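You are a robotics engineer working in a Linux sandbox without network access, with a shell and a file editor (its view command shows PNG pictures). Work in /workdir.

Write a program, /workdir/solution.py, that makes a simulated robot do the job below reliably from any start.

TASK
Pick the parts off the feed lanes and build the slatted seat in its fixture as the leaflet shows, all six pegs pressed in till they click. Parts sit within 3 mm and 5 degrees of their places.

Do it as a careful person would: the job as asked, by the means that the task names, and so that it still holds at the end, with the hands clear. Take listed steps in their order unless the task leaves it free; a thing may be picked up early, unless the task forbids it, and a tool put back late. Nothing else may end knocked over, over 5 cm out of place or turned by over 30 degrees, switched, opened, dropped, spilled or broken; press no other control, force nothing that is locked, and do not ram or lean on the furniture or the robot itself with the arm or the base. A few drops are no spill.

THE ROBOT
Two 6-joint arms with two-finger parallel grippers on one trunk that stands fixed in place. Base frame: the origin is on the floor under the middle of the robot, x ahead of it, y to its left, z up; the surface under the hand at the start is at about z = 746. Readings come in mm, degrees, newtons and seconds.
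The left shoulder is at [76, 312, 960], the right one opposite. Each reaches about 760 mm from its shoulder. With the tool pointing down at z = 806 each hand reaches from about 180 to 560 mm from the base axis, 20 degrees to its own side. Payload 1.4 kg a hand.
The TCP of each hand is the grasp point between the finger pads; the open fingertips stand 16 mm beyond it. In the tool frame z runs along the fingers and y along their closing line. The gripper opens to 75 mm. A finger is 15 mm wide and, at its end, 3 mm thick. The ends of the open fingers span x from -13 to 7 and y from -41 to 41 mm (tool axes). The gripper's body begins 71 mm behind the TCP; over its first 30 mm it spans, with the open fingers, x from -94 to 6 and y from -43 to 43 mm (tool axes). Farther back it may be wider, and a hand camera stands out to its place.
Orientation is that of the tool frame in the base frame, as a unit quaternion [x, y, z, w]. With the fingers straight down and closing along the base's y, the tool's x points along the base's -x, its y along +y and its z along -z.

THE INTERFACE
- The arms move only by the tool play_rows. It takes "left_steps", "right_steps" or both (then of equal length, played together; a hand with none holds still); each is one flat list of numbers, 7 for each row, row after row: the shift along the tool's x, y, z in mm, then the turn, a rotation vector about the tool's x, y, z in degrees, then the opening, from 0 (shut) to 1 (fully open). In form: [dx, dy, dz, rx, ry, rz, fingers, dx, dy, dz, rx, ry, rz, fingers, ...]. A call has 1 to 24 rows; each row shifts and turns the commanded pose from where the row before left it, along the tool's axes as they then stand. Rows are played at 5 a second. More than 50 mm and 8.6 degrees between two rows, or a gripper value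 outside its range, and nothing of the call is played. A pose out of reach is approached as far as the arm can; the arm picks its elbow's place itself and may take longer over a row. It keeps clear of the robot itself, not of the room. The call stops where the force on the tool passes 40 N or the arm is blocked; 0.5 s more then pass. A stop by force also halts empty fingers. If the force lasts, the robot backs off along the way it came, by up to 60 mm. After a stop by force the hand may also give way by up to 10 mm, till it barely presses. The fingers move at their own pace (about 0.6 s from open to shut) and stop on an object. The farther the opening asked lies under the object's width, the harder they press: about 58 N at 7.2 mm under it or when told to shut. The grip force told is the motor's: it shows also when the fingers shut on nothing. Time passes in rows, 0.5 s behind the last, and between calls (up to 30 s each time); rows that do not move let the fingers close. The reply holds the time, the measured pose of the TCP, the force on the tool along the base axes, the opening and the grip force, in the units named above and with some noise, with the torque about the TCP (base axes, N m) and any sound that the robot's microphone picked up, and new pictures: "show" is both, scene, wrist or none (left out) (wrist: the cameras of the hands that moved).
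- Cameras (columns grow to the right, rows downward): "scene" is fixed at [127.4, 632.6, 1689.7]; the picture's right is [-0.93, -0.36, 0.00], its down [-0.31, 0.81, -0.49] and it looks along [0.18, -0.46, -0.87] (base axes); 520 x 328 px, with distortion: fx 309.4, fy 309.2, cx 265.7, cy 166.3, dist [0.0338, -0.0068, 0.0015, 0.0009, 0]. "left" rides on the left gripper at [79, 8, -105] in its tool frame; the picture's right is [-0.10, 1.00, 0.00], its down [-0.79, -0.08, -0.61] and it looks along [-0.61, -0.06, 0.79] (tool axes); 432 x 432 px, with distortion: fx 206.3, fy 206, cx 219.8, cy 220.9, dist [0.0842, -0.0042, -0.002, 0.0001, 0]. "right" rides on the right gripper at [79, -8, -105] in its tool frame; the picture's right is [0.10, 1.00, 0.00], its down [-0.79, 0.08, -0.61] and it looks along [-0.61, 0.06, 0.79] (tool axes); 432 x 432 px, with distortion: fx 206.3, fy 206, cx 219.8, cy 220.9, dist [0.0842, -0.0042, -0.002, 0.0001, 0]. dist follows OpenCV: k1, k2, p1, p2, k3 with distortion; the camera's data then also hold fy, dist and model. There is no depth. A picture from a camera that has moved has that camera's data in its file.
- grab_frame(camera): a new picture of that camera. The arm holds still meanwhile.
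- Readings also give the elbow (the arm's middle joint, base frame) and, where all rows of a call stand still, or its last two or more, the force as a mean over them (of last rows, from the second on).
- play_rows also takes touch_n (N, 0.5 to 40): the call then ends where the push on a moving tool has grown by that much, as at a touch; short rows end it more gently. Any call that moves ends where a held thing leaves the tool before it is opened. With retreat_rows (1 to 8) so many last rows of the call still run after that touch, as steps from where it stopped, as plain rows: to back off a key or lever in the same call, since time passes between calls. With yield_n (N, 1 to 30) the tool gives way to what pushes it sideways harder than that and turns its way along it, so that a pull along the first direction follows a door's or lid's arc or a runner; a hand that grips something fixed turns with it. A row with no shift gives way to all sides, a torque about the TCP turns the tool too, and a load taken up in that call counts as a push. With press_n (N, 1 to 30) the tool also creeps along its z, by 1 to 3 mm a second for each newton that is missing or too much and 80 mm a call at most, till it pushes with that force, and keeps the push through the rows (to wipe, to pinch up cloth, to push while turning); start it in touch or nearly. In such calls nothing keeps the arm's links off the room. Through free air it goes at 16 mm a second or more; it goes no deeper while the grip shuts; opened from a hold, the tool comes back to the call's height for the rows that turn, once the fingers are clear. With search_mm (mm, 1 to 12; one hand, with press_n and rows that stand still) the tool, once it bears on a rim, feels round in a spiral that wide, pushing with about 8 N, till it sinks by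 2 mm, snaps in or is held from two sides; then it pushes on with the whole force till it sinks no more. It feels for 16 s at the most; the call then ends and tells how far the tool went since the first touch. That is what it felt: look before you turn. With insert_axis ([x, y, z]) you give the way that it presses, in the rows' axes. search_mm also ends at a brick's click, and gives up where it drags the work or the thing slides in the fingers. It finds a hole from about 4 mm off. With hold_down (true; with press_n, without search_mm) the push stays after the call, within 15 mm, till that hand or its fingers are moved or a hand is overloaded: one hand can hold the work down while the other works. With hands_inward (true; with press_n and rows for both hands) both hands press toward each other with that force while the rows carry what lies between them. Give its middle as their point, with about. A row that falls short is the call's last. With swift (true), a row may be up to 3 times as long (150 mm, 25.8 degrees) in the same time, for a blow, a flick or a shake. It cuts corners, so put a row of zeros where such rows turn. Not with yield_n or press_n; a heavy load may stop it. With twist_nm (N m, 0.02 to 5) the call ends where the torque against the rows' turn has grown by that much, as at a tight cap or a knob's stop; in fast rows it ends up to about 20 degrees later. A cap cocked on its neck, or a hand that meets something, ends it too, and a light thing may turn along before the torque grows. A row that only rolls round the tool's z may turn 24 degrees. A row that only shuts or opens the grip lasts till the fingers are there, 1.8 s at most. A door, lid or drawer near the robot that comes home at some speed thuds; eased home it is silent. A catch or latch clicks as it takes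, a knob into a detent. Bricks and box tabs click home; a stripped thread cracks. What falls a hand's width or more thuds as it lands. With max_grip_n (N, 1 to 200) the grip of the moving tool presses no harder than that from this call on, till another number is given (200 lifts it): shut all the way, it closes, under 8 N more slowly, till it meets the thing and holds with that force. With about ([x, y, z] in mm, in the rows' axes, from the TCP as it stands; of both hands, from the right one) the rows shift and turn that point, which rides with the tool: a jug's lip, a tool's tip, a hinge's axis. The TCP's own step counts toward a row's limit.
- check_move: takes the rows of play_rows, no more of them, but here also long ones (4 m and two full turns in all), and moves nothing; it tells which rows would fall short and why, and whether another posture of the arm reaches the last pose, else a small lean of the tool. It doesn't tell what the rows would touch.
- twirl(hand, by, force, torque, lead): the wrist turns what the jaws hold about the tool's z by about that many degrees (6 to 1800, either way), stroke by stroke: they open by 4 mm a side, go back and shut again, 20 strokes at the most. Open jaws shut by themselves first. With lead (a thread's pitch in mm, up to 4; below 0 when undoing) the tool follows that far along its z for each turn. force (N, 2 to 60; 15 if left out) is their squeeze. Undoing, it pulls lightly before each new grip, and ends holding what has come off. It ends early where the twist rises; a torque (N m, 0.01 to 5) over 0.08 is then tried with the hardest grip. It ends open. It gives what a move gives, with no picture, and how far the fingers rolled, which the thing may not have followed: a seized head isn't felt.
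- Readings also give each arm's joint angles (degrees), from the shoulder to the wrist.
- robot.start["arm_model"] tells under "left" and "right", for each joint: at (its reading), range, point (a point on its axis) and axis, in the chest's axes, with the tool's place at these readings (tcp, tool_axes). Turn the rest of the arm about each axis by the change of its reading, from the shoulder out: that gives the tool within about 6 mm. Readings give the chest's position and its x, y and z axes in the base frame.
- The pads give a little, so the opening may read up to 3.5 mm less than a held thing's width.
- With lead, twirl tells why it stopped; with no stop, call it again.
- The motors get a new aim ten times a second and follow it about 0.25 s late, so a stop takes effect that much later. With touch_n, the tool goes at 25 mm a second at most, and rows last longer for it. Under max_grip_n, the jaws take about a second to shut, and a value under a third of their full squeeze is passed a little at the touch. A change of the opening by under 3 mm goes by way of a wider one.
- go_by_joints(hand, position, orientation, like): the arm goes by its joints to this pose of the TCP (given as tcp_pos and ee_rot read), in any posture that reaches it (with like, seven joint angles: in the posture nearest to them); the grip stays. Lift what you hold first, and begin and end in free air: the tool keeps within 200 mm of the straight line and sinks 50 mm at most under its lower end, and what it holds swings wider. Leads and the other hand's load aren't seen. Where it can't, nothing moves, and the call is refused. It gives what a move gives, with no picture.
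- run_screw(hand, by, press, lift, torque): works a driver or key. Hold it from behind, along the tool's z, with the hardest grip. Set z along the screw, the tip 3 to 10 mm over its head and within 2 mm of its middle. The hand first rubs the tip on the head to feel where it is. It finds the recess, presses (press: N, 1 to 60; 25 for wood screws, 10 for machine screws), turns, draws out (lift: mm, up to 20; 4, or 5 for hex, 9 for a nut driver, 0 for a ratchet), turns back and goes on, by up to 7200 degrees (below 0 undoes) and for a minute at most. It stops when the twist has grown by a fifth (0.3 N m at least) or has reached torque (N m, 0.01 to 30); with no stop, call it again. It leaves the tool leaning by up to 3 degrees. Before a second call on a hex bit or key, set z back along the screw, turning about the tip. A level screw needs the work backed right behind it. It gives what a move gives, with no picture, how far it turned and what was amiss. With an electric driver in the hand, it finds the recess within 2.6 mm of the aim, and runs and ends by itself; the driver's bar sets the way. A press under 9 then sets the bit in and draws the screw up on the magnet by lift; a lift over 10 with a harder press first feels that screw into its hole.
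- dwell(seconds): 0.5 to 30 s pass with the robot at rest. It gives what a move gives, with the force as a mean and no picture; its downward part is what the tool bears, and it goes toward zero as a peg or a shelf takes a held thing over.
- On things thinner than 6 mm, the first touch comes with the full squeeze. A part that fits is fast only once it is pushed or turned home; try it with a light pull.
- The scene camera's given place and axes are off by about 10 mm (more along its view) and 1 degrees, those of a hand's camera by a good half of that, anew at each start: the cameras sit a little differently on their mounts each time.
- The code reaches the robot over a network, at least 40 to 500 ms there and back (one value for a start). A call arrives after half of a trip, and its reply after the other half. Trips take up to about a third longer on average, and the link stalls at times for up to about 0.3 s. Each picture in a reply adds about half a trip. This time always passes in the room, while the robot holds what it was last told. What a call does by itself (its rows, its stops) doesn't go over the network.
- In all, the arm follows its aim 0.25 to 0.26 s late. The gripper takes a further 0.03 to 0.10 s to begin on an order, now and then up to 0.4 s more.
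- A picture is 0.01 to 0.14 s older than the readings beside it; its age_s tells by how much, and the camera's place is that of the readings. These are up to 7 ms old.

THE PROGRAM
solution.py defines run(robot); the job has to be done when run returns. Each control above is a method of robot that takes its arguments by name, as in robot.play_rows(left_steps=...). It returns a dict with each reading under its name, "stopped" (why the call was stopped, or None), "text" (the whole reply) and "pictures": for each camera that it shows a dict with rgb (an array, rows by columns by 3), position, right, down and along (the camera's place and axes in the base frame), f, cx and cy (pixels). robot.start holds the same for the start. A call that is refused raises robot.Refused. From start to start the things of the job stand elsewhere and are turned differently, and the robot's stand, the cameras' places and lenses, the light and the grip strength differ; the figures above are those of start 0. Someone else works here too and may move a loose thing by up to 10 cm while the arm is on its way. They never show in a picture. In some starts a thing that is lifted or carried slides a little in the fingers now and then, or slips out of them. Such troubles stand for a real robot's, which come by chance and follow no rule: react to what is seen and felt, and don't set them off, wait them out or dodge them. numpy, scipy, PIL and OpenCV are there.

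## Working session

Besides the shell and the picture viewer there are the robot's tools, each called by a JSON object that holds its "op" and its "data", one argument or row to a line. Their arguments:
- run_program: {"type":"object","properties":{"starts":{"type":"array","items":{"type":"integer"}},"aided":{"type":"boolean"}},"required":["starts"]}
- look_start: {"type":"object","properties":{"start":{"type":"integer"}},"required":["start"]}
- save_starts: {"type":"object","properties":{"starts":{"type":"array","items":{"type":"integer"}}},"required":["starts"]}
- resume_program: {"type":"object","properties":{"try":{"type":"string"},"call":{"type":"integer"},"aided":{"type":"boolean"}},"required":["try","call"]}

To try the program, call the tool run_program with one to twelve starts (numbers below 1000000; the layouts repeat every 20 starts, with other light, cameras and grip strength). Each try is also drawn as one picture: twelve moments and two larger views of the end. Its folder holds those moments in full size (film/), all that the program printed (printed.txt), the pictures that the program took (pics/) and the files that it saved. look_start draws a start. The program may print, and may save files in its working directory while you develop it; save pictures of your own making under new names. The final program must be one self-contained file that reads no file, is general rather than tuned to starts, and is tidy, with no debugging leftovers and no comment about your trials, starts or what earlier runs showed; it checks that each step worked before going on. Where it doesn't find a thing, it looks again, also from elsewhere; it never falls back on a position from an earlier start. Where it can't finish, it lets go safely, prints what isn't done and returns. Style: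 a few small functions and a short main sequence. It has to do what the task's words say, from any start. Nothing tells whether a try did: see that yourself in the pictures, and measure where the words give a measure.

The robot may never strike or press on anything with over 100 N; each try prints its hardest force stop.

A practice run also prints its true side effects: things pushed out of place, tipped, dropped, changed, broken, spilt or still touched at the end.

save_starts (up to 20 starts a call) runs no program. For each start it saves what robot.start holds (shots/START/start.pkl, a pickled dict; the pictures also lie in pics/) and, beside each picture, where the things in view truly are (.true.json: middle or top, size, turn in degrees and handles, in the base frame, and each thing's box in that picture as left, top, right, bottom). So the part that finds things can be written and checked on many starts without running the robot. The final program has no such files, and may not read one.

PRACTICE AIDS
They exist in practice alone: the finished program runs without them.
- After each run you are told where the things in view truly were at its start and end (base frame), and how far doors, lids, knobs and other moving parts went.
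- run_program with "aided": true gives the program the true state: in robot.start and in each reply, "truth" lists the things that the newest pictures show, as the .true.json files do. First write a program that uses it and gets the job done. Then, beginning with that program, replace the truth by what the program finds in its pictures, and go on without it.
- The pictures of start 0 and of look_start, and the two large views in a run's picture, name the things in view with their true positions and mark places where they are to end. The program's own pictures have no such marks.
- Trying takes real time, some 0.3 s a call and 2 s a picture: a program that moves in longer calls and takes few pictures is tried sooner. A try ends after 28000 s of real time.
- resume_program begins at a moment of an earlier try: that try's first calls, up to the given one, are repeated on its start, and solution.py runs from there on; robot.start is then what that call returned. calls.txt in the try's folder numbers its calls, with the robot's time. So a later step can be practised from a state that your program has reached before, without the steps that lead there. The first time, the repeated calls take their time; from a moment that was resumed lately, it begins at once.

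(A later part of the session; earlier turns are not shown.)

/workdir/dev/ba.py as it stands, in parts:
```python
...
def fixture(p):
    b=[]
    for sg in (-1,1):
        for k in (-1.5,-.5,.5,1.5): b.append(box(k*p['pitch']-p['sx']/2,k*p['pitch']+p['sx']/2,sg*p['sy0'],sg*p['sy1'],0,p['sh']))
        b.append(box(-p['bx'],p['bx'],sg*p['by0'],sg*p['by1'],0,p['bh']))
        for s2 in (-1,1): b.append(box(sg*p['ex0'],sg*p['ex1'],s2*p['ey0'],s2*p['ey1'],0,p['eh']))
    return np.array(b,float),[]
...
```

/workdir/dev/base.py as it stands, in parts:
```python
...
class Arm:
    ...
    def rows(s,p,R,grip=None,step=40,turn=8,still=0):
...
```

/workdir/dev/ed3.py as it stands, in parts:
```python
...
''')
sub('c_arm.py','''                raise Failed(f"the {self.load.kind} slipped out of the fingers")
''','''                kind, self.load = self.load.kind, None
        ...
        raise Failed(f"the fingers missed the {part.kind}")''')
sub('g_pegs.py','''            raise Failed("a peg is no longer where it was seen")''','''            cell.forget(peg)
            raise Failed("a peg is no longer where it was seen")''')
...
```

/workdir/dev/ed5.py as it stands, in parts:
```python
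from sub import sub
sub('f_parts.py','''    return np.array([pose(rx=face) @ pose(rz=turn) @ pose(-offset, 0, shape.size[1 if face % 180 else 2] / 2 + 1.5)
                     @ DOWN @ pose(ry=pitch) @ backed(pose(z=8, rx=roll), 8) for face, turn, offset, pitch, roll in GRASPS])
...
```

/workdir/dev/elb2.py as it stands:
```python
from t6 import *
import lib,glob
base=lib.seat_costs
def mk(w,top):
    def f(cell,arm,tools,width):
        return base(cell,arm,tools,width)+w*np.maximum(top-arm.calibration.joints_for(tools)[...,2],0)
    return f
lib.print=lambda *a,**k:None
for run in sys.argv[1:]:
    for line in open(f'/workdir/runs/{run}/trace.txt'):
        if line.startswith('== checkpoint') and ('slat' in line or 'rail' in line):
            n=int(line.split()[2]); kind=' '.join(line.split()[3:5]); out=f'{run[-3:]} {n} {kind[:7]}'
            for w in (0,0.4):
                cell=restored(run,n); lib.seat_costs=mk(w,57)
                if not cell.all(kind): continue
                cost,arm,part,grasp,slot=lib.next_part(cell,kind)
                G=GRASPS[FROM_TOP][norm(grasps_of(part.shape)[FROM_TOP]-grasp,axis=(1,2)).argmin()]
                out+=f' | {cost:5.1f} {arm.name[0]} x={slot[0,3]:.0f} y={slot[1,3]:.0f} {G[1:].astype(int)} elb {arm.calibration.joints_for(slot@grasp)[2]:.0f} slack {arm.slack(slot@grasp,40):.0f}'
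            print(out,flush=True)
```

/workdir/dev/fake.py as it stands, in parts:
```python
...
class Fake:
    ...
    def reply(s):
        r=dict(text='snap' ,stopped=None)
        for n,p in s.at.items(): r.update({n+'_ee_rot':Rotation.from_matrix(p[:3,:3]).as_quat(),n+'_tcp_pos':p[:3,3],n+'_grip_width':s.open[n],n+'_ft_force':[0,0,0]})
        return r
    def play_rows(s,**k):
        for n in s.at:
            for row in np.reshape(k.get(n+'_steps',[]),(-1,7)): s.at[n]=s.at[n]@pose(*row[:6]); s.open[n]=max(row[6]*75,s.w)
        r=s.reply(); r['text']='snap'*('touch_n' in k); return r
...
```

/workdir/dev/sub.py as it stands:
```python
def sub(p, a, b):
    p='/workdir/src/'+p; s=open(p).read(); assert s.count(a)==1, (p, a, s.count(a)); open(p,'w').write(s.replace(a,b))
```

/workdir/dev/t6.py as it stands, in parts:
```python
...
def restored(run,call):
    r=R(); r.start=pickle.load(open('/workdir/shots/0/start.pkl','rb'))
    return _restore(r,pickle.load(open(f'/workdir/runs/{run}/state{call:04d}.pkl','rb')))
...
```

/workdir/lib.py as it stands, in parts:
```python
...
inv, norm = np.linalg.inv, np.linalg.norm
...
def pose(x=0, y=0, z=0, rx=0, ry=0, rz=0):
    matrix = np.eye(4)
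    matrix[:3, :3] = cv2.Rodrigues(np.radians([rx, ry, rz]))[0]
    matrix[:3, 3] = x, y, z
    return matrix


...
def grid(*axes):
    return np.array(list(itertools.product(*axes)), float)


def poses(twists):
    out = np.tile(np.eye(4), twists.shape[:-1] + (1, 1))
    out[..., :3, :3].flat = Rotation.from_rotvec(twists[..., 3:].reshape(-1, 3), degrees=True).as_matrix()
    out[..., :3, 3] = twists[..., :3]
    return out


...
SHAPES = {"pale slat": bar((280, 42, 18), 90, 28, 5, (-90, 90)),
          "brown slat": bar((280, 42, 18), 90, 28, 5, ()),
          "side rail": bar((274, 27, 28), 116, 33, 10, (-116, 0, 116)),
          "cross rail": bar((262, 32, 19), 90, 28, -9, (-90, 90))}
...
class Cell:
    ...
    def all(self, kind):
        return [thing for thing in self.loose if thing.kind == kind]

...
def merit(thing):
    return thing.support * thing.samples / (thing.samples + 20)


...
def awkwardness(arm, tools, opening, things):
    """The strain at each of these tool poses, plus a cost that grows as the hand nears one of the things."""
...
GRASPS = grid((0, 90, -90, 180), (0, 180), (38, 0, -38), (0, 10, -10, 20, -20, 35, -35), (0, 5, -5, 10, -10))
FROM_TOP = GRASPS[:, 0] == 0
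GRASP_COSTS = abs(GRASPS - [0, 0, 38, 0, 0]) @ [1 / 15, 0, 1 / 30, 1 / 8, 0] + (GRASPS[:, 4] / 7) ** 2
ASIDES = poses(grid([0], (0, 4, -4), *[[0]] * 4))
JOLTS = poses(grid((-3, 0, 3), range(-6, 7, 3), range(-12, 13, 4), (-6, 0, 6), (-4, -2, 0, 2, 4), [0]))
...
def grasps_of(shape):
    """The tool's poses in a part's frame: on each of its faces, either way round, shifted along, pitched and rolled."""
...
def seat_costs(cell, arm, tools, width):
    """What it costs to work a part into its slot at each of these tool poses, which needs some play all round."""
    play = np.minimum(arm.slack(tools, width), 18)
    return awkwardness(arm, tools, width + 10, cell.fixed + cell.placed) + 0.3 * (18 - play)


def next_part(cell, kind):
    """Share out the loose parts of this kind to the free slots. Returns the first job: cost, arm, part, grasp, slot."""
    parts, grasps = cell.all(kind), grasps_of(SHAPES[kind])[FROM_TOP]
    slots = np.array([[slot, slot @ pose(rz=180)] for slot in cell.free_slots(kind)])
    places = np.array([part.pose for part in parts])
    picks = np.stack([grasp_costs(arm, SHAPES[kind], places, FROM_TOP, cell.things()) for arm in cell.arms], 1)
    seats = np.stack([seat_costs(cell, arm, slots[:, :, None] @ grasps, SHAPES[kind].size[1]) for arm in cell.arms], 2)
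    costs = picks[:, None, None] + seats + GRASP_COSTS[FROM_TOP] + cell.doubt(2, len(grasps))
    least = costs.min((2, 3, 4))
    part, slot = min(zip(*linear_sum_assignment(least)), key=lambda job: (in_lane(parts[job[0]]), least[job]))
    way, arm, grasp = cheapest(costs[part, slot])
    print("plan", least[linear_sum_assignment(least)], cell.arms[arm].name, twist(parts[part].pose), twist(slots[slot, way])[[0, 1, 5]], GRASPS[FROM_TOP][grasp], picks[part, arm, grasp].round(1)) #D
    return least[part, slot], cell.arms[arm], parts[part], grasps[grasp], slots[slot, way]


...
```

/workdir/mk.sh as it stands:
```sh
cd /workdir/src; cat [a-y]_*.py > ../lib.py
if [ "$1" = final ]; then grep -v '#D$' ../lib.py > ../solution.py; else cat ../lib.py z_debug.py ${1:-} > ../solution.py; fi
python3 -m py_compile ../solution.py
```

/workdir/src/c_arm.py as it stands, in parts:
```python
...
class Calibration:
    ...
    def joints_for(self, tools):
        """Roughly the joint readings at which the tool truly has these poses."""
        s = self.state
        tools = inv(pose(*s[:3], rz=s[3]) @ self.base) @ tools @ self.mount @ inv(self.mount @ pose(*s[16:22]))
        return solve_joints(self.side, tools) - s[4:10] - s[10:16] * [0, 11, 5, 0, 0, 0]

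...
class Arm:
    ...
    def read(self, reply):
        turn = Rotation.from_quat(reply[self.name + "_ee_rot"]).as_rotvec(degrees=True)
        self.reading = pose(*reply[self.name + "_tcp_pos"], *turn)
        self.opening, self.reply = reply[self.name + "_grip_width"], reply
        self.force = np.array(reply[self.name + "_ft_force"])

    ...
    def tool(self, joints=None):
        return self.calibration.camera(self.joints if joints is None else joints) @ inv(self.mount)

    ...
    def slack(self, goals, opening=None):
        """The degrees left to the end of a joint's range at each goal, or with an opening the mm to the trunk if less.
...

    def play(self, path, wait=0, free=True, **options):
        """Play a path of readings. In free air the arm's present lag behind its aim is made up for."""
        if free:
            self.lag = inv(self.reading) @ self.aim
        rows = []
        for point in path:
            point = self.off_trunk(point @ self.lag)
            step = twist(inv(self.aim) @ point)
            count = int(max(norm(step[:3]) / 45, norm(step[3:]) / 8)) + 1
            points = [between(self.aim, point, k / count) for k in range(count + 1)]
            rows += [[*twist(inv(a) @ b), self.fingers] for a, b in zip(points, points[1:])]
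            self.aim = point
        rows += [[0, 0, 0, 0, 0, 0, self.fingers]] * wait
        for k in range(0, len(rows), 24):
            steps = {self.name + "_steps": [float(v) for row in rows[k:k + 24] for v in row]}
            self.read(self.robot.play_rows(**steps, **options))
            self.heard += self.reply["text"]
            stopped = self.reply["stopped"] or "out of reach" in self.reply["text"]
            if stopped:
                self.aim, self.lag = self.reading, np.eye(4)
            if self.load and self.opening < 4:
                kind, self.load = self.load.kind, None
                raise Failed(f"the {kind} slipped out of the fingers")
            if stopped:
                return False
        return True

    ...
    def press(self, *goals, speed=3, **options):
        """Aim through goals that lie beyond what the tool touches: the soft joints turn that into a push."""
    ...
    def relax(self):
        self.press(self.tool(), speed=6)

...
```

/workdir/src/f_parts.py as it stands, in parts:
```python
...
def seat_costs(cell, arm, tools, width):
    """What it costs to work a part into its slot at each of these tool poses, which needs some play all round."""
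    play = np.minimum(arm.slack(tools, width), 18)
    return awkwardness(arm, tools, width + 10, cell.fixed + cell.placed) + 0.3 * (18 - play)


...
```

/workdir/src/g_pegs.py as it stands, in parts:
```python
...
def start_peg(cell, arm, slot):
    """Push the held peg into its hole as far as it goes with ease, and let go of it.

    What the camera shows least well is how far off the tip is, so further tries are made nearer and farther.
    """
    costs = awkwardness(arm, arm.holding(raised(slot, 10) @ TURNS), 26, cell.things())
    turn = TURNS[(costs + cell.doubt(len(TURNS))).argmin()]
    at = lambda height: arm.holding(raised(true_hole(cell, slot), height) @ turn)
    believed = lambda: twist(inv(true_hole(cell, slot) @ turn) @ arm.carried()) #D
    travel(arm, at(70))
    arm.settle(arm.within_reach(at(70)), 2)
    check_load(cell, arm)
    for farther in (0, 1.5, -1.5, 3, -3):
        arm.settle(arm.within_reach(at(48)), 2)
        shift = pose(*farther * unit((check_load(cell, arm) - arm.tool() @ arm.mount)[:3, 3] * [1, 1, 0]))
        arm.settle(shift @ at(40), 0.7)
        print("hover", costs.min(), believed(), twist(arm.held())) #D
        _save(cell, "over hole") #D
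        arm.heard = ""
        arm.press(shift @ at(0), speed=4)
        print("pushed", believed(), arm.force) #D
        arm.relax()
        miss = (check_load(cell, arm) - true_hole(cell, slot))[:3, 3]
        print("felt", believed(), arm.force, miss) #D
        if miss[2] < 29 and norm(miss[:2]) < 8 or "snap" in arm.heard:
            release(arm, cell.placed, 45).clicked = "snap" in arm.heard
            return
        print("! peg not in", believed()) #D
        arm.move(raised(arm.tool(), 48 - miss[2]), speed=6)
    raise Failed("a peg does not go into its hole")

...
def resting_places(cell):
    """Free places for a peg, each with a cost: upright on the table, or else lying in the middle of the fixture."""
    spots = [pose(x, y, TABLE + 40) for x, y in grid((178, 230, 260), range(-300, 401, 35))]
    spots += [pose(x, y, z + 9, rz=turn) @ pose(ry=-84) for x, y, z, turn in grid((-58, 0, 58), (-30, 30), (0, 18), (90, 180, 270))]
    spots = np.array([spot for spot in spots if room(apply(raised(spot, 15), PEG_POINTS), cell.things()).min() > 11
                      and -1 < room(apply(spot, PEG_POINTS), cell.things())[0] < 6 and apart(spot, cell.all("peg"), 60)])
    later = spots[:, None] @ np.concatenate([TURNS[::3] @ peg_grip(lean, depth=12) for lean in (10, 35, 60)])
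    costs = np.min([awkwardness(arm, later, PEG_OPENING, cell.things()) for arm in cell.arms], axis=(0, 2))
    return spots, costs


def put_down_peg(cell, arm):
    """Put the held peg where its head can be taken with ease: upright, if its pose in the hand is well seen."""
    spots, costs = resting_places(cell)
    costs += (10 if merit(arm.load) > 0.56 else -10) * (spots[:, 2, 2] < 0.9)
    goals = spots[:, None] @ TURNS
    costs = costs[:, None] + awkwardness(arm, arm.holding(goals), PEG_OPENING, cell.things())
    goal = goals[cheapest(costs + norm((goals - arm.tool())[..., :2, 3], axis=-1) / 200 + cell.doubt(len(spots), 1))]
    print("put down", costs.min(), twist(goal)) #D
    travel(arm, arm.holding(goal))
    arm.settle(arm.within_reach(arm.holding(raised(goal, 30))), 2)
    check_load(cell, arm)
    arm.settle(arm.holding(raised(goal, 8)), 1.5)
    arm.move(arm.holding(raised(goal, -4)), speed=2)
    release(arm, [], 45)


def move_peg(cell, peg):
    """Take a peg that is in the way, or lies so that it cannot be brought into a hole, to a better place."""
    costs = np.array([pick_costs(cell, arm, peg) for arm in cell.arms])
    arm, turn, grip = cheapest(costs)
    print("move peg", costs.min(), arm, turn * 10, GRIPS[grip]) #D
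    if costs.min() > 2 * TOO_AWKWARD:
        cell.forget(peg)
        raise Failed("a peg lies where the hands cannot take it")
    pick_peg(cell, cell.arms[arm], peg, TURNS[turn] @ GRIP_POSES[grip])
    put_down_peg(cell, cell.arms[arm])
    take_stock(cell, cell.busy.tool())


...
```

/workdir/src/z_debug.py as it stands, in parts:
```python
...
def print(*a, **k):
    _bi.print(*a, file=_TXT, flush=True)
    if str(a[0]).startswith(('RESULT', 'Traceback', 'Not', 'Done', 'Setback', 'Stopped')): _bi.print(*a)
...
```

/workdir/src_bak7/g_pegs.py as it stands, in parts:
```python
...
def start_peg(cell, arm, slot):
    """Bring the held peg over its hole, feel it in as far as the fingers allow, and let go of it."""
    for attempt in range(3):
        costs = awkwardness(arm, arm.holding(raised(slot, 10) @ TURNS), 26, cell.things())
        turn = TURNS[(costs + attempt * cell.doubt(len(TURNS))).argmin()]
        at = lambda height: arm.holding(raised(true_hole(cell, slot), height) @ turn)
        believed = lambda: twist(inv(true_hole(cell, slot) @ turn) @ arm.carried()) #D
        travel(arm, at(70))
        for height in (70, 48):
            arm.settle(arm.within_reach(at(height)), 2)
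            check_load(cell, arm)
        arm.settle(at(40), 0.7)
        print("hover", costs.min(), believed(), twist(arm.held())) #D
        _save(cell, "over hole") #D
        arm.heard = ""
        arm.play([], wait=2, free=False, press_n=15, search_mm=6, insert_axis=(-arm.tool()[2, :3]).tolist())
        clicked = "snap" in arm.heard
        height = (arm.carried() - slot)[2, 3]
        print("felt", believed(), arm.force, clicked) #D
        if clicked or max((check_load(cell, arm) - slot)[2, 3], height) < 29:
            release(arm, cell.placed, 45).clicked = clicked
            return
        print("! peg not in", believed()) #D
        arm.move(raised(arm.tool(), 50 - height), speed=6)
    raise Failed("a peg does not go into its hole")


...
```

```bash
cd /workdir; cp -r src src_bak8; cd dev; python3 - <<'E'
from sub import sub
sub('c_arm.py','''    def play(self, path, wait=0, free=True, **options):''','''    def send(self, rows, options):
        """Have these rows played. Returns whether they were played to their end."""
        try:
            self.read(self.robot.play_rows(**{self.name + "_steps": np.ravel(rows).tolist()}, **options))
        except self.robot.Refused:
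            print("! refused") #D
            self.read(self.robot.dwell(seconds=0.5))
            return False
        self.heard += self.reply["text"]
        return not (self.reply["stopped"] or "out of reach" in self.reply["text"])

    def play(self, path, wait=0, free=True, **options):''')
sub('c_arm.py','''            steps = {self.name + "_steps": [float(v) for row in rows[k:k + 24] for v in row]}
            self.read(self.robot.play_rows(**steps, **options))
            self.heard += self.reply["text"]
            stopped = self.reply["stopped"] or "out of reach" in self.reply["text"]
''','''            stopped = not self.send(np.array(rows[k:k + 24], float), options)
''')
sub('g_pegs.py','''    """Push the held peg into its hole as far as it goes with ease, and let go of it.
''','''    """Feel the held peg into its hole as far as it goes with ease, and let go of it.
''')
sub('g_pegs.py','for farther in (0, 1.5, -1.5, 3, -3):','for farther in (0, -2, 2, -4.5):')
sub('g_pegs.py','''        arm.press(shift @ at(0), speed=4)
        print("pushed", believed(), arm.force) #D
        arm.relax()
''','''        arm.play([], wait=2, free=False, press_n=15, search_mm=6, insert_axis=(-arm.tool()[2, :3]).tolist())
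        print("pushed", believed(), arm.force) #D
''')
sub('g_pegs.py','''    """Free places for a peg, each with a cost: upright on the table, or else lying in the middle of the fixture."""
''','''    """Free places for a peg, each with a cost: upright on the table, or lying in the fixture, but not on brown wood."""
''')
sub('g_pegs.py','''    spots += [pose(x, y, z + 9, rz=turn) @ pose(ry=-84) for x, y, z, turn in grid((-58, 0, 58), (-30, 30), (0, 18), (90, 180, 270))]
''','''    spots += [pose(x, y, z, rz=turn) @ pose(ry=-84) for x, z in ((-58, 9), (0, 9), (58, 9), (0, 27))
              for y in (-30, 30) for turn in (90, 180, 270)]
''')
sub('g_pegs.py','''def put_down_peg(cell, arm):
    """Put the held peg where its head can be taken with ease: upright, if its pose in the hand is well seen."""
    spots, costs = resting_places(cell)
    costs += (10 if merit(arm.load) > 0.56 else -10) * (spots[:, 2, 2] < 0.9)
''','''def put_down_peg(cell, arm, upright=False):
    """Put the held peg where its head can be taken with ease. To stand, its pose in the hand must be well known."""
    spots, costs = resting_places(cell)
    costs += (10 if upright else -10) * (spots[:, 2, 2] < 0.9)
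''')
sub('g_pegs.py','    put_down_peg(cell, cell.arms[arm])\n','    put_down_peg(cell, cell.arms[arm], merit(cell.arms[arm].load) > 0.56)\n')
sub('f_parts.py','''    """What it costs to work a part into its slot at each of these tool poses, which needs some play all round."""
    play = np.minimum(arm.slack(tools, width), 18)
    return awkwardness(arm, tools, width + 10, cell.fixed + cell.placed) + 0.3 * (18 - play)
''','''    """What it costs to work a part into its slot at each of these tool poses: that needs play and a bent elbow."""
    play, elbow = np.minimum(arm.slack(tools, width), 18), np.minimum(arm.calibration.joints_for(tools)[..., 2], 60)
    return awkwardness(arm, tools, width + 10, cell.fixed + cell.placed) + 0.3 * (18 - play) + 0.35 * (60 - elbow)
''')
E
sed -i 's/for w in (0,0.4)/for w in (-0.35,0)/; s/mk(w,57)/mk(w,60)/' elb2.py; cd ..; sh mk.sh; cd dev; (python3 elb2.py 032_start319 032_start307 032_start314 031_start207 032_start301 032_start317 > /tmp/a.txt &  python3 elb2.py 032_start309 032_start311 032_start312 032_start315 031_start204 > /tmp/b.txt; wait); cat /tmp/a.txt /tmp/b.txt | awk -F'|' '{if ($2!=$3" ") print}' | cut -c1-200
```

```text
319 52 pale sl |  10.4 l x=116 y=0 [ 0 38  0 -5] elb 40 slack 8 |   4.1 l x=0 y=0 [ 0 38  0  0] elb 84 slack 28
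319 306 brown s |  17.9 l x=58 y=0 [ 0 38  0  5] elb 50 slack 13 |  20.6 l x=58 y=0 [  0 -38   0  10] elb 95 slack 4
307 257 brown s |  18.8 l x=58 y=0 [  0  38 -10   5] elb 51 slack 13 |  19.2 l x=58 y=0 [  0 -38   0  10] elb 87 slack 6
307 402 cross r |   6.3 l x=116 y=0 [  0  38 -20  -5] elb 51 slack 13 |   8.9 l x=116 y=0 [  0  38 -20 -10] elb 63 slack 19
307 448 cross r |   6.5 l x=116 y=0 [  0  38 -20  -5] elb 51 slack 13 |   6.7 l x=116 y=0 [  0  38 -35  -5] elb 64 slack 19
314 359 cross r |   5.8 l x=116 y=0 [  0  38 -20  -5] elb 54 slack 14 |   8.0 l x=116 y=0 [  0  38 -20  -5] elb 54 slack 14
207 436 cross r |   0.9 r x=-116 y=0 [ 0 38  0  0] elb 84 slack 28 |   0.9 l x=-116 y=0 [ 0 38  0  0] elb 106 slack 38
207 471 cross r |   6.4 l x=116 y=0 [  0  38 -20  -5] elb 51 slack 13 |   9.7 l x=116 y=0 [  0  38 -20  -5] elb 51 slack 13
301 53 pale sl |   5.2 l x=116 y=0 [ 0 38  0  0] elb 54 slack 14 |   6.1 l x=116 y=0 [ 0 38  0 -5] elb 64 slack 19
309 81 pale sl |  15.5 l x=116 y=0 [  0 -38   0   5] elb 49 slack 9 |  16.5 l x=116 y=0 [  0 -38   0  10] elb 62 slack 9
309 872 cross r |   7.4 l x=116 y=0 [  0  38 -20  -5] elb 46 slack 11 |   9.5 l x=116 y=0 [  0  38 -20 -10] elb 59 slack 17
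311 158 brown s |  11.6 l x=-58 y=0 [ 0 38  0 10] elb 85 slack 28 |   4.1 r x=-58 y=0 [ 0 38  0  0] elb 71 slack 22
311 187 brown s |  12.2 r x=58 y=0 [  0  38 -10   5] elb 50 slack 12 |  14.0 r x=58 y=0 [  0  38 -20   0] elb 56 slack 15
311 329 cross r |   5.2 l x=116 y=0 [  0  38 -20  -5] elb 58 slack 16 |   5.8 l x=116 y=0 [  0  38 -20  -5] elb 58 slack 16
312 170 pale sl |  11.0 l x=116 y=0 [  0 -38   0   0] elb 47 slack 9 |  13.5 l x=116 y=0 [  0 -38   0   5] elb 60 slack 8
312 250 brown s |  19.5 l x=58 y=0 [ 0 38  0  5] elb 44 slack 10 |  19.7 l x=58 y=0 [  0 -38   0  10] elb 91 slack 5
312 387 cross r |   5.2 l x=116 y=0 [  0  38 -20  -5] elb 58 slack 16 |   5.7 l x=116 y=0 [  0  38 -20  -5] elb 58 slack 16
315 207 pale sl |  10.5 l x=116 y=0 [180 -38   0   0] elb 51 slack 8 |   4.3 r x=-116 y=0 [ 0 38  0  0] elb 88 slack 30
315 364 brown s |   4.1 r x=-58 y=0 [ 0 38  0  0] elb 74 slack 23 |  11.6 l x=-58 y=0 [ 0 38  0 10] elb 86 slack 29
315 404 brown s |  17.7 l x=58 y=0 [ 0 38  0  5] elb 47 slack 11 |  20.4 l x=58 y=0 [  0 -38   0  10] elb 93 slack 5
315 558 cross r |   5.0 l x=116 y=0 [  0  38 -20  -5] elb 60 slack 17 |   5.1 l x=116 y=0 [  0  38 -20  -5] elb 60 slack 17
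```

```bash
cd /workdir/dev; cat > roll.py <<'E'
import re,glob,collections,numpy as np
def arrs(l): return [[float(x) for x in re.findall(r'-?\d+\.?\d*(?:e-?\d+)?',a)] for a in re.findall(r'\[([^\]]*)\]',l)]
D=collections.defaultdict(list)
for f in glob.glob('/workdir/runs/03[012]*/trace.txt'):
    g=None
    for l in open(f):
        if l.startswith('== checkpoint') and 'over' not in l: kind=' '.join(l.split()[3:-1]); g=None
        if l.startswith('plan') and kind!='peg': g=arrs(l)[3]
        if l.startswith('in hand') and g: D[kind[-4:],g[4]].append(arrs(l)[0][3]); g=None
for k in sorted(D): print(k,len(D[k]),np.round(np.percentile(D[k],[10,50,90]),1))
E
python3 roll.py
```

```text
('rail', -10.0) 2 [-2.5 -1.8 -1.1]
('rail', -5.0) 34 [-3.2 -1.7  0.2]
('rail', 0.0) 106 [-0.2  0.2  0.8]
('rail', 5.0) 4 [-0.2  0.6  1.6]
('slat', -10.0) 3 [-3.3 -2.9 -1.6]
('slat', -5.0) 5 [-2.6 -2.3 -1.4]
('slat', 0.0) 77 [-0.3  0.   0.6]
('slat', 5.0) 12 [1.1 1.7 2.4]
('slat', 10.0) 98 [1.3 2.5 3.7]
```

```bash
cd /workdir/dev; python3 - <<'E'
from sub import sub
sub('f_parts.py','''    play, elbow = np.minimum(arm.slack(tools, width), 18), np.minimum(arm.calibration.joints_for(tools)[..., 2], 60)
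    return awkwardness(arm, tools, width + 10, cell.fixed + cell.placed) + 0.3 * (18 - play) + 0.35 * (60 - elbow)
''','''    play, elbow = np.minimum(arm.slack(tools, width), 18), np.minimum(arm.calibration.joints_for(tools)[..., 2], 50)
    return awkwardness(arm, tools, width + 10, cell.fixed + cell.placed) + 0.3 * (18 - play) + 0.5 * (50 - elbow)
''')
sub('f_parts.py','''    seats = np.stack([seat_costs(cell, arm, slots[:, :, None] @ grasps, SHAPES[kind].size[1]) for arm in cell.arms], 2)
''','''    seated = slots[:, :, None] @ grasps @ SQUEEZED[FROM_TOP]
    seats = np.stack([seat_costs(cell, arm, seated, SHAPES[kind].size[1]) for arm in cell.arms], 2)
''')
sub('f_parts.py','''ASIDES = poses(''','''SQUEEZED = poses(np.sign(GRASPS[:, 4:]) * [0, 0, 0, -2, 0, 0])
ASIDES = poses(''')
E
cd ..; sh mk.sh; cd dev; cat > elb2.py <<'E'
from t6 import *
import lib,glob
base=lib.seat_costs; SQ=lib.SQUEEZED
def old(cell,arm,tools,width):
    return base(cell,arm,tools,width)-.5*np.maximum(50-arm.calibration.joints_for(tools)[...,2],0)
lib.print=lambda *a,**k:None
for run in sys.argv[1:]:
    for line in open(f'/workdir/runs/{run}/trace.txt'):
        if line.startswith('== checkpoint') and ('slat' in line or 'rail' in line):
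            n=int(line.split()[2]); kind=' '.join(line.split()[3:5]); out=f'{run[-3:]} {n} {kind[:7]}'; keys=[]
            for w in (0,1):
                cell=restored(run,n); lib.seat_costs=base if w else old; lib.SQUEEZED=SQ if w else SQ*0+np.eye(4)
                if not cell.all(kind): continue
                cost,arm,part,grasp,slot=lib.next_part(cell,kind)
                i=norm(grasps_of(part.shape)[FROM_TOP]-grasp,axis=(1,2)).argmin(); G=GRASPS[FROM_TOP][i]; t=slot@grasp@SQ[FROM_TOP][i]; keys.append((i,arm.name))
                out+=f' | {cost:5.1f} {arm.name[0]} x={slot[0,3]:.0f} y={slot[1,3]:.0f} {G[1:].astype(int)} elb {arm.calibration.joints_for(t)[2]:.0f} slack {arm.slack(t,40):.0f}'
            if keys and (keys[0]!=keys[1] or arm.calibration.joints_for(t)[2]<50): print(out,flush=True)
E
(python3 elb2.py 032_start319 032_start307 032_start314 031_start207 032_start301 032_start317 030_start119 > /tmp/a.txt &  python3 elb2.py 032_start309 032_start311 032_start312 032_start315 031_start204 030_start107 > /tmp/b.txt; wait); cat /tmp/a.txt /tmp/b.txt | cut -c1-200
```

```text
319 52 pale sl |  10.4 l x=116 y=0 [ 0 38  0 -5] elb 32 slack 4 |   9.4 l x=116 y=0 [  0  38 -10  -5] elb 50 slack 13
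307 402 cross r |   6.3 l x=116 y=0 [  0  38 -20  -5] elb 46 slack 11 |   9.0 l x=116 y=0 [  0  38 -10 -10] elb 47 slack 11
307 448 cross r |   6.5 l x=116 y=0 [  0  38 -20  -5] elb 45 slack 10 |   6.8 l x=116 y=0 [  0  38 -35  -5] elb 60 slack 17
314 359 cross r |   5.8 l x=116 y=0 [  0  38 -20  -5] elb 48 slack 12 |   7.1 l x=116 y=0 [  0  38 -10 -10] elb 50 slack 13
207 275 brown s |   4.1 r x=-58 y=0 [ 0 38  0  0] elb 71 slack 22 |   9.6 l x=-58 y=0 [ 0 38  0 10] elb 84 slack 28
207 436 cross r |   0.9 r x=-116 y=0 [ 0 38  0  0] elb 84 slack 28 |   0.9 l x=-116 y=0 [ 0 38  0  0] elb 106 slack 38
207 471 cross r |   6.4 l x=116 y=0 [  0  38 -20  -5] elb 45 slack 10 |   9.6 l x=116 y=0 [  0  38 -10 -10] elb 47 slack 11
301 53 pale sl |   5.2 l x=116 y=0 [ 0 38  0  0] elb 54 slack 14 |   4.6 l x=116 y=0 [ 0 38  0 -5] elb 61 slack 17
317 80 pale sl |  13.0 l x=-116 y=0 [ 0 38  0 10] elb 120 slack 18 |  11.0 r x=0 y=0 [ 0 38  0 10] elb 87 slack 29
119 49 pale sl |  10.0 l x=116 y=0 [ 0 38  0 -5] elb 33 slack 5 |   9.2 l x=116 y=0 [  0  38 -10  -5] elb 51 slack 13
119 135 pale sl |  10.6 l x=116 y=0 [  0 -38   0   0] elb 54 slack 8 |   9.8 l x=116 y=0 [  0  38 -10  -5] elb 49 slack 12
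119 284 brown s |  18.7 l x=58 y=0 [ 0 38  0  5] elb 55 slack 15 |  15.6 l x=58 y=0 [  0  38 -10  10] elb 56 slack 15
119 511 cross r |   4.6 l x=116 y=0 [  0  38 -10  -5] elb 47 slack 11 |   4.9 l x=116 y=0 [  0  38 -20  -5] elb 59 slack 17
309 81 pale sl |  15.5 l x=116 y=0 [  0 -38   0   5] elb 42 slack 9 |  14.4 l x=116 y=0 [  0 -38   0  10] elb 57 slack 9
309 872 cross r |   7.4 l x=116 y=0 [  0  38 -20  -5] elb 39 slack 8 |   9.6 l x=116 y=0 [  0  38 -20 -10] elb 55 slack 15
311 187 brown s |  12.2 r x=58 y=0 [  0  38 -10   5] elb 45 slack 10 |  10.9 r x=58 y=0 [  0  38 -20   5] elb 62 slack 18
312 170 pale sl |  11.0 l x=116 y=0 [  0 -38   0   0] elb 47 slack 9 |  11.8 l x=116 y=0 [  0 -38   0   5] elb 56 slack 9
312 250 brown s |  19.5 l x=58 y=0 [ 0 38  0  5] elb 50 slack 12 |  16.6 l x=58 y=0 [  0  38 -10  10] elb 50 slack 13
315 149 pale sl |   4.8 l x=-116 y=0 [180  38   0   0] elb 111 slack 40 |  10.6 l x=116 y=0 [180 -38   0   5] elb 59 slack 8
204 120 pale sl |  13.0 l x=-116 y=0 [ 0 38  0 10] elb 121 slack 14 |  11.9 r x=0 y=0 [ 0 38  0 10] elb 89 slack 30
107 176 brown s |   4.1 r x=-58 y=0 [ 0 38  0  0] elb 72 slack 22 |   9.6 l x=-58 y=0 [ 0 38  0 10] elb 84 slack 28
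107 522 cross r |   0.9 r x=-116 y=0 [ 0 38  0  0] elb 85 slack 28 |   0.9 l x=-116 y=0 [ 0 38  0  0] elb 107 slack 38
107 555 cross r |   6.3 l x=116 y=0 [  0  38 -20  -5] elb 45 slack 10 |   9.4 l x=116 y=0 [  0  38 -10 -10] elb 47 slack 11
```

```bash
cd /workdir/dev; python3 - <<'E'
from sub import sub
sub('f_parts.py','[..., 2], 50)','[..., 2], 54)')
sub('f_parts.py','0.5 * (50 - elbow)','0.5 * (54 - elbow)')
E
sed -i 's/np.maximum(50-/np.maximum(54-/' elb2.py; cd ..; sh mk.sh; cd dev; (python3 elb2.py 032_start319 032_start307 032_start314 031_start207 > /tmp/a.txt &  python3 elb2.py 032_start309 032_start311 032_start312 032_start315 030_start107 > /tmp/b.txt; wait); cat /tmp/a.txt /tmp/b.txt | cut -c1-200
```

```text
319 52 pale sl |  10.4 l x=116 y=0 [ 0 38  0 -5] elb 32 slack 4 |   4.1 l x=0 y=0 [ 0 38  0  0] elb 84 slack 28
307 402 cross r |   6.3 l x=116 y=0 [  0  38 -20  -5] elb 46 slack 11 |   9.1 l x=116 y=0 [  0  38 -20 -10] elb 59 slack 17
307 448 cross r |   6.5 l x=116 y=0 [  0  38 -20  -5] elb 45 slack 10 |   6.8 l x=116 y=0 [  0  38 -35  -5] elb 60 slack 17
314 359 cross r |   5.8 l x=116 y=0 [  0  38 -20  -5] elb 48 slack 12 |   8.7 l x=116 y=0 [  0 -38   0  10] elb 61 slack 11
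207 275 brown s |   4.1 r x=-58 y=0 [ 0 38  0  0] elb 71 slack 22 |   9.6 l x=-58 y=0 [ 0 38  0 10] elb 84 slack 28
207 436 cross r |   0.9 r x=-116 y=0 [ 0 38  0  0] elb 84 slack 28 |   0.9 l x=-116 y=0 [ 0 38  0  0] elb 106 slack 38
207 471 cross r |   6.4 l x=116 y=0 [  0  38 -20  -5] elb 45 slack 10 |   9.8 l x=116 y=0 [  0 -38   0  10] elb 58 slack 8
309 81 pale sl |  15.5 l x=116 y=0 [  0 -38   0   5] elb 42 slack 9 |  14.4 l x=116 y=0 [  0 -38   0  10] elb 57 slack 9
309 872 cross r |   7.4 l x=116 y=0 [  0  38 -20  -5] elb 39 slack 8 |   9.6 l x=116 y=0 [  0  38 -20 -10] elb 55 slack 15
311 187 brown s |  12.2 r x=58 y=0 [  0  38 -10   5] elb 45 slack 10 |  10.9 r x=58 y=0 [  0  38 -20   5] elb 62 slack 18
312 170 pale sl |  11.0 l x=116 y=0 [  0 -38   0   0] elb 47 slack 9 |  11.8 l x=116 y=0 [  0 -38   0   5] elb 56 slack 9
312 207 brown s |   4.1 r x=-58 y=0 [ 0 38  0  0] elb 69 slack 21 |   9.6 l x=-58 y=0 [ 0 38  0 10] elb 87 slack 29
312 250 brown s |  19.5 l x=58 y=0 [ 0 38  0  5] elb 50 slack 12 |  17.5 l x=58 y=0 [  0 -38   0  10] elb 89 slack 6
315 149 pale sl |   4.8 l x=-116 y=0 [180  38   0   0] elb 111 slack 40 |  10.6 l x=116 y=0 [180 -38   0   5] elb 59 slack 8
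315 207 pale sl |  10.5 l x=116 y=0 [180 -38   0   0] elb 51 slack 8 |  10.6 l x=116 y=0 [180 -38   0   5] elb 59 slack 8
107 176 brown s |   4.1 r x=-58 y=0 [ 0 38  0  0] elb 72 slack 22 |   9.6 l x=-58 y=0 [ 0 38  0 10] elb 84 slack 28
107 522 cross r |   0.9 r x=-116 y=0 [ 0 38  0  0] elb 85 slack 28 |   0.9 l x=-116 y=0 [ 0 38  0  0] elb 107 slack 38
107 555 cross r |   6.3 l x=116 y=0 [  0  38 -20  -5] elb 45 slack 10 |   9.6 l x=116 y=0 [  0 -38   0  10] elb 59 slack 9
```

```bash
cd /workdir/dev; cat > yaw.py <<'E'
import re,glob,collections,numpy as np
np.set_printoptions(suppress=True,precision=2,linewidth=200)
def arrs(l): return [[float(x) for x in re.findall(r'-?\d+\.?\d*(?:e-?\d+)?',a)] for a in re.findall(r'\[([^\]]*)\]',l)]
R=[]
for f in sorted(glob.glob('/workdir/runs/03[012]*/trace.txt')):
    cur=None
    for l in open(f):
        l=l.strip()
        if l.startswith('== checkpoint') and 'over' not in l: kind=' '.join(l.split()[3:-1]); cur=None
        if l.startswith('plan') and kind!='peg': g=arrs(l)[3]; arm=l[l.index(']')+2]; sl=arrs(l)[2]
        if l.startswith('hover') and kind.endswith('slat'): cur=dict(f=f[14:26],kind=kind,arm=arm,g=g,sl=sl,hover=arrs(l)[0],b=[],bad=0); R.append(cur)
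        if cur and l.startswith('down'): cur['down']=arrs(l)[0]
        if cur and l.startswith('bear'): cur['b'].append([float(x) for x in l.split()[1:3]]+arrs(l)[0]+arrs(l)[1])
        if cur and l.startswith(('retry','Setback')): cur['bad']=1; cur=None
R=[r for r in R if 'down' in r]
print(len(R),sum(r['bad'] for r in R))
for lo,hi in ((0,0),(1,2),(3,5),(6,10),(11,99)):
    S=[r for r in R if lo<=len(r['b'])<=hi]
    print(lo,hi,len(S),'bad',sum(r['bad'] for r in S),'|down| x,y,yaw',np.abs([r['down'] for r in S]).mean(0)[[0,1,5]],'|hover|',np.abs([r['hover'] for r in S]).mean(0)[[0,1,5]],'yaw in strokes',np.mean([np.abs(np.array(r['b'])[:,7]).mean() for r in S if r['b']] or [0]).round(2))
G=collections.defaultdict(list)
for r in R: G[r['kind'][:2],r['arm'],r['sl'][0],r['g'][2],r['g'][4]].append(r)
for k in sorted(G):
    S=G[k]
    if len(S)>2: print(k,len(S),'bad',sum(r['bad'] for r in S),'n %.1f'%np.mean([len(r['b']) for r in S]),'hover',np.mean([r['hover'] for r in S],0)[[0,1,5]],'down',np.mean([r['down'] for r in S],0),'yaw',np.mean([np.array(r['b'])[:,7].mean() for r in S if r['b']] or [0]).round(2))
E
python3 yaw.py
```

```text
189 29
0 0 27 bad 2 |down| x,y,yaw [1.21 1.53 0.09] |hover| [0.53 1.   0.07] yaw in strokes 0.0
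1 2 53 bad 1 |down| x,y,yaw [0.81 0.83 0.14] |hover| [0.42 0.87 0.11] yaw in strokes 0.14
3 5 45 bad 2 |down| x,y,yaw [1.22 1.19 0.14] |hover| [0.44 0.91 0.09] yaw in strokes 0.19
6 10 27 bad 1 |down| x,y,yaw [1.31 0.83 0.15] |hover| [0.54 0.99 0.11] yaw in strokes 0.24
11 99 37 bad 23 |down| x,y,yaw [1.2  1.8  0.12] |hover| [0.55 1.13 0.12] yaw in strokes 0.31
('br', 'l', -58.0, 38.0, 10.0) 6 bad 0 n 7.0 hover [-0.26  0.23 -0.03] down [ 0.28  0.31  2.68  0.08 -0.21  0.03] yaw 0.04
('br', 'l', 58.0, -38.0, 10.0) 5 bad 0 n 5.6 hover [-0.17  0.66 -0.07] down [-0.95 -0.74  6.04 -0.17  0.06 -0.18] yaw -0.12
('br', 'l', 58.0, 38.0, 5.0) 6 bad 0 n 4.2 hover [ 0.32  0.23 -0.04] down [ 1.09  0.3   3.33  0.22 -0.28  0.01] yaw -0.1
('br', 'l', 58.0, 38.0, 10.0) 14 bad 1 n 5.6 hover [ 0.1  -0.27 -0.05] down [ 0.79  0.55  3.25  0.17 -0.08 -0.06] yaw 0.03
('br', 'r', -58.0, 38.0, 0.0) 25 bad 0 n 5.3 hover [-0.31  0.1  -0.02] down [ 1.07 -0.38  5.14 -0.1  -0.2  -0.04] yaw 0.07
('br', 'r', 58.0, 38.0, 0.0) 4 bad 0 n 2.2 hover [ 0.13 -0.01  0.02] down [ 1.18 -0.21  2.37 -0.06 -0.27  0.06] yaw 0.3
('br', 'r', 58.0, 38.0, 5.0) 3 bad 0 n 2.7 hover [-0.13  0.49  0.04] down [ 1.08 -1.19  5.23 -0.3  -0.28  0.04] yaw 0.17
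('pa', 'l', -116.0, 38.0, 0.0) 3 bad 1 n 8.0 hover [-0.04 -0.36  0.11] down [ 0.11  0.89  5.01  0.2  -0.    0.02] yaw 0.19
('pa', 'l', -116.0, 38.0, 10.0) 17 bad 2 n 5.6 hover [-0.14  0.95  0.03] down [ 0.85  1.2   3.25 -0.02 -0.03 -0.  ] yaw -0.07
('pa', 'l', 0.0, 38.0, 0.0) 16 bad 0 n 2.2 hover [-0.05  0.18 -0.01] down [ 0.35  0.33  3.65  0.17 -0.07  0.02] yaw 0.11
('pa', 'l', 0.0, 38.0, 10.0) 6 bad 1 n 6.0 hover [ 0.04 -0.19  0.05] down [ 0.94  0.71  3.57  0.16 -0.22 -0.01] yaw -0.18
('pa', 'l', 116.0, -38.0, 10.0) 12 bad 1 n 7.1 hover [-0.23  1.38  0.  ] down [-1.1   0.36  3.9  -0.26  0.23 -0.02] yaw -0.12
('pa', 'l', 116.0, 38.0, -5.0) 5 bad 4 n 1.6 hover [-0.7  -3.05  0.06] down [-1.99 -4.53  0.26 -0.82  0.5   0.02] yaw -0.09
('pa', 'l', 116.0, 38.0, 0.0) 14 bad 1 n 5.1 hover [ 0.23 -1.37  0.02] down [ 0.89 -0.25  6.09  0.3  -0.09  0.02] yaw 0.06
('pa', 'r', -116.0, 38.0, -10.0) 3 bad 2 n 18.3 hover [ 0.41 -0.2  -0.17] down [ 1.79 -0.6  11.98  1.64 -0.4  -0.15] yaw -0.0
('pa', 'r', -116.0, 38.0, 0.0) 4 bad 1 n 15.5 hover [-0.27 -1.02  0.07] down [ 1.24 -1.54  6.48 -0.05 -0.16 -0.09] yaw 0.02
('pa', 'r', -116.0, 38.0, 10.0) 23 bad 14 n 17.0 hover [-0.03 -1.51  0.03] down [ 0.74 -2.16  6.23 -0.02 -0.11 -0.  ] yaw -0.04
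('pa', 'r', 0.0, 38.0, 10.0) 9 bad 1 n 6.3 hover [ 0.03 -0.06  0.03] down [ 1.27 -0.79  5.52 -0.1  -0.23  0.02] yaw -0.02
```

```bash
cd /workdir/dev; cat > yaw2.py <<'E'
exec(open('yaw.py').read().split('print(len(R)')[0])
for r in R:
    if r['arm']=='r' and r['sl'][0]==-116 and r['g'][4]==10:
        print(r['f'],'bad',r['bad'],r['sl'][2],r['g'],'hover',np.array(r['hover']),'down',np.array(r['down']))
        if len(sys.argv)>1 and r['f'][-3:] in sys.argv[1:]:
            for b in r['b'][:14]: print('    ',np.array(b))
E
sed -i '1s/^/import sys\n/' yaw2.py; python3 yaw2.py 315 313 308 | cut -c1-190
```

```text
030_start112 bad 1 90.0 [0.0, 0.0, 38.0, 0.0, 10.0] hover [-0.41 -2.04 13.33  0.06  0.09 -0.12] down [ 1.34 -3.26  7.94 -0.1  -0.23 -0.19]
031_start207 bad 1 90.0 [0.0, 0.0, 38.0, 0.0, 10.0] hover [ 0.73 -1.62 13.99  0.27  0.09  0.27] down [ 3.65 -3.44  8.12  0.05 -0.31  0.21]
031_start207 bad 1 90.0 [0.0, 0.0, 38.0, 0.0, 10.0] hover [ 0.02 -2.4  14.05  0.09 -0.08 -0.06] down [-0.45 -3.08  7.81  0.19 -0.31 -0.14]
031_start207 bad 0 90.0 [0.0, 0.0, 38.0, 0.0, 10.0] hover [ 0.   -1.07 12.82  0.03  0.13  0.09] down [-1.13 -2.66  7.14 -0.54  0.52 -0.06]
031_start209 bad 1 90.0 [0.0, 0.0, 38.0, 0.0, 10.0] hover [ 0.98 -1.44 13.53 -0.16  0.09  0.08] down [ 0.83 -2.74  8.12 -0.08  0.18  0.08]
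031_start211 bad 0 90.0 [0.0, 0.0, 38.0, 0.0, 10.0] hover [-0.57 -0.73 13.68  0.1   0.02  0.18] down [-0.86 -1.29 -0.52  0.03  0.1  -0.07]
031_start212 bad 1 90.0 [0.0, 0.0, 38.0, 0.0, 10.0] hover [ 0.42 -1.56 13.26  0.29 -0.02  0.09] down [ 1.8  -2.23  8.11 -0.34 -0.05 -0.24]
031_start213 bad 1 90.0 [0.0, 0.0, 38.0, 0.0, 10.0] hover [-0.98 -1.49 14.26  0.15  0.16  0.07] down [ 1.06 -2.09  7.47  0.15 -0.15  0.  ]
031_start214 bad 1 90.0 [0.0, 0.0, 38.0, 0.0, 10.0] hover [-0.6  -1.75 12.61  0.01  0.05 -0.25] down [ 0.26 -3.    7.28 -0.25 -0.16  0.23]
031_start214 bad 0 90.0 [0.0, 0.0, 38.0, 0.0, 10.0] hover [ 0.36 -0.38 12.26  0.28  0.2   0.18] down [ 2.36 -2.76  7.8  -0.21 -0.27  0.16]
031_start215 bad 1 90.0 [0.0, 0.0, 38.0, 0.0, 10.0] hover [-1.15 -1.11 12.49  0.15  0.18 -0.07] down [ 1.1  -2.24  7.55 -0.1  -0.21 -0.06]
031_start215 bad 0 90.0 [0.0, 0.0, 38.0, 0.0, 10.0] hover [-0.92 -1.05 13.5   0.11 -0.03 -0.06] down [ 0.27 -1.28 -0.14  0.19 -0.27 -0.06]
031_start219 bad 1 90.0 [0.0, 0.0, 38.0, 0.0, 10.0] hover [ 0.61 -1.59 14.06 -0.05 -0.1   0.37] down [-0.11 -1.45  6.68 -0.05 -0.11  0.21]
031_start219 bad 1 90.0 [0.0, 0.0, 38.0, 0.0, 10.0] hover [-0.28 -2.13 14.41  0.    0.   -0.04] down [ 0.03 -2.19  6.69  0.01 -0.15 -0.04]
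032_start307 bad 1 90.0 [0.0, 0.0, 38.0, 0.0, 10.0] hover [-1.15 -1.67 13.31  0.16  0.1  -0.13] down [-0.19 -1.58  7.96  0.08  0.02 -0.13]
032_start307 bad 0 90.0 [0.0, 0.0, 38.0, 0.0, 10.0] hover [-0.48 -2.07 13.99  0.29  0.26 -0.17] down [ 1.83 -4.07  8.2  -0.   -0.22 -0.24]
032_start309 bad 1 90.0 [0.0, 0.0, 38.0, 0.0, 10.0] hover [ 0.69 -1.41 13.99 -0.01 -0.34 -0.19] down [ 0.86 -0.76  7.85  0.15 -0.18 -0.21]
032_start311 bad 0 90.0 [0.0, 0.0, 38.0, 0.0, 10.0] hover [ 0.51 -1.41 12.11 -0.08 -0.15  0.15] down [ 0.29 -1.38  1.21  0.17 -0.23  0.07]
032_start312 bad 0 90.0 [0.0, 0.0, 38.0, 0.0, 10.0] hover [ 0.25 -2.53 13.37 -0.13 -0.16 -0.01] down [ 0.32 -1.48  7.22  0.04  0.01  0.07]
032_start313 bad 1 90.0 [0.0, 0.0, 38.0, 0.0, 10.0] hover [ 0.68 -1.43 14.73  0.07 -0.23 -0.09] down [ 0.99 -2.16  7.72 -0.09 -0.39 -0.16]
     [ 1.    8.    2.25  0.18  7.54 -1.2  -0.67  0.09  1.4   2.8   5.3 ]
     [ 1.   15.    2.11  1.    7.07 -2.32 -0.96  0.02  1.6   0.9   6.  ]
     [ 1.   22.    2.43  2.25  6.68 -3.27 -1.1  -0.06  3.   -1.    6.1 ]
     [ 1.   -8.25  0.8  -1.55  2.76  1.09 -0.83 -0.61 -3.4   0.4   6.4 ]
     [  1.   -15.25   1.02  -2.05   2.53   2.29  -0.46  -0.55  -5.4   -0.6    6.8 ]
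     [  1.   -22.25   0.8   -2.67   2.42   3.4   -0.33  -0.55  -6.5   -1.5    6.9 ]
     [ 0.   -8.5   1.43 -0.06  3.24  0.58 -2.25 -0.05  1.3   2.4   8.1 ]
     [  0.   -15.5    0.3   -1.37   3.44   0.24  -3.05  -0.17   0.7    4.7    5.2 ]
     [  0.   -22.5    0.12  -1.34   3.13   0.04  -4.48   0.07   0.3    4.1    6.8 ]
     [ 0.    8.75  2.39  0.85  3.    1.22  0.55 -0.37 -1.1  -3.8   7.5 ]
     [ 0.   15.75  2.78  1.07  2.94  1.65  1.9  -0.44 -0.9  -5.4   6.8 ]
     [ 1.   -9.    0.83 -1.82  2.77  1.19 -0.1  -0.33 -1.4   2.4   8.3 ]
     [  1.   -16.     0.87  -2.33   2.19   2.37  -0.22  -0.4   -3.7    0.4    5.5 ]
     [  1.   -23.     0.73  -2.61   1.93   3.79  -0.41  -0.22  -5.2   -2.1    6.9 ]
032_start314 bad 0 90.0 [0.0, 0.0, 38.0, 0.0, 10.0] hover [-0.53 -1.01 12.64  0.19  0.03  0.29] down [ 0.69 -1.3   6.66  0.03 -0.13  0.29]
032_start315 bad 1 90.0 [0.0, 0.0, 38.0, 0.0, 10.0] hover [ 0.07 -1.77 14.97  0.18  0.22  0.1 ] down [ 1.25 -2.56  6.58  0.1   0.14  0.1 ]
     [ 1.    8.    2.56 -0.61  5.91 -1.3  -0.2   0.28  0.5   0.8   5.  ]
     [ 1.   15.    3.38  0.57  5.25 -2.71 -0.55  0.38  1.8   1.1   4.8 ]
     [ 1.   22.    3.58  3.23  4.42 -3.73 -0.85  0.06  3.3   0.4   4.8 ]
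     [ 1.   -8.25  0.37 -1.19  5.58  1.23 -0.39 -0.47 -4.2  -0.6   5.2 ]
     [  1.   -15.25   0.3   -1.51   5.8    1.97   0.15  -0.48  -4.6   -1.9    5.7 ]
     [  1.   -22.25   0.08  -1.97   6.19   3.21   0.5   -0.5   -6.6   -1.8    5.9 ]
     [ 0.   -8.5   1.   -0.02  2.42  0.48 -1.87 -0.37  1.8   3.5   5.7 ]
     [  0.   -15.5    0.11  -0.34   1.79   0.41  -2.9   -0.12  -0.8    4.3    6.6 ]
     [  0.   -22.5   -0.12  -0.08   1.37   0.24  -4.33  -0.03   0.6    3.8    5.9 ]
     [ 0.    8.75  2.42  1.86  1.49  0.96  0.66 -0.48 -2.4  -4.9   6.4 ]
     [ 0.   15.75  2.71  1.79  1.67  1.13  1.93 -0.49 -2.6  -5.2   6.8 ]
     [ 0.   22.75  3.31  1.98  1.76  1.3   3.68 -0.43 -4.8  -7.7   6.4 ]
     [ 1.   -9.    0.42 -0.78  1.71  1.15  0.34 -0.32 -1.5   3.    6.5 ]
     [  1.   -16.     0.11  -1.03   1.17   2.63   0.13  -0.33  -4.8   -2.8    5.2 ]
032_start319 bad 0 90.0 [0.0, 0.0, 38.0, 0.0, 10.0] hover [ 1.06 -1.18 13.83 -0.09  0.1   0.02] down [ 0.91 -0.67 -0.1   0.   -0.13  0.11]
```

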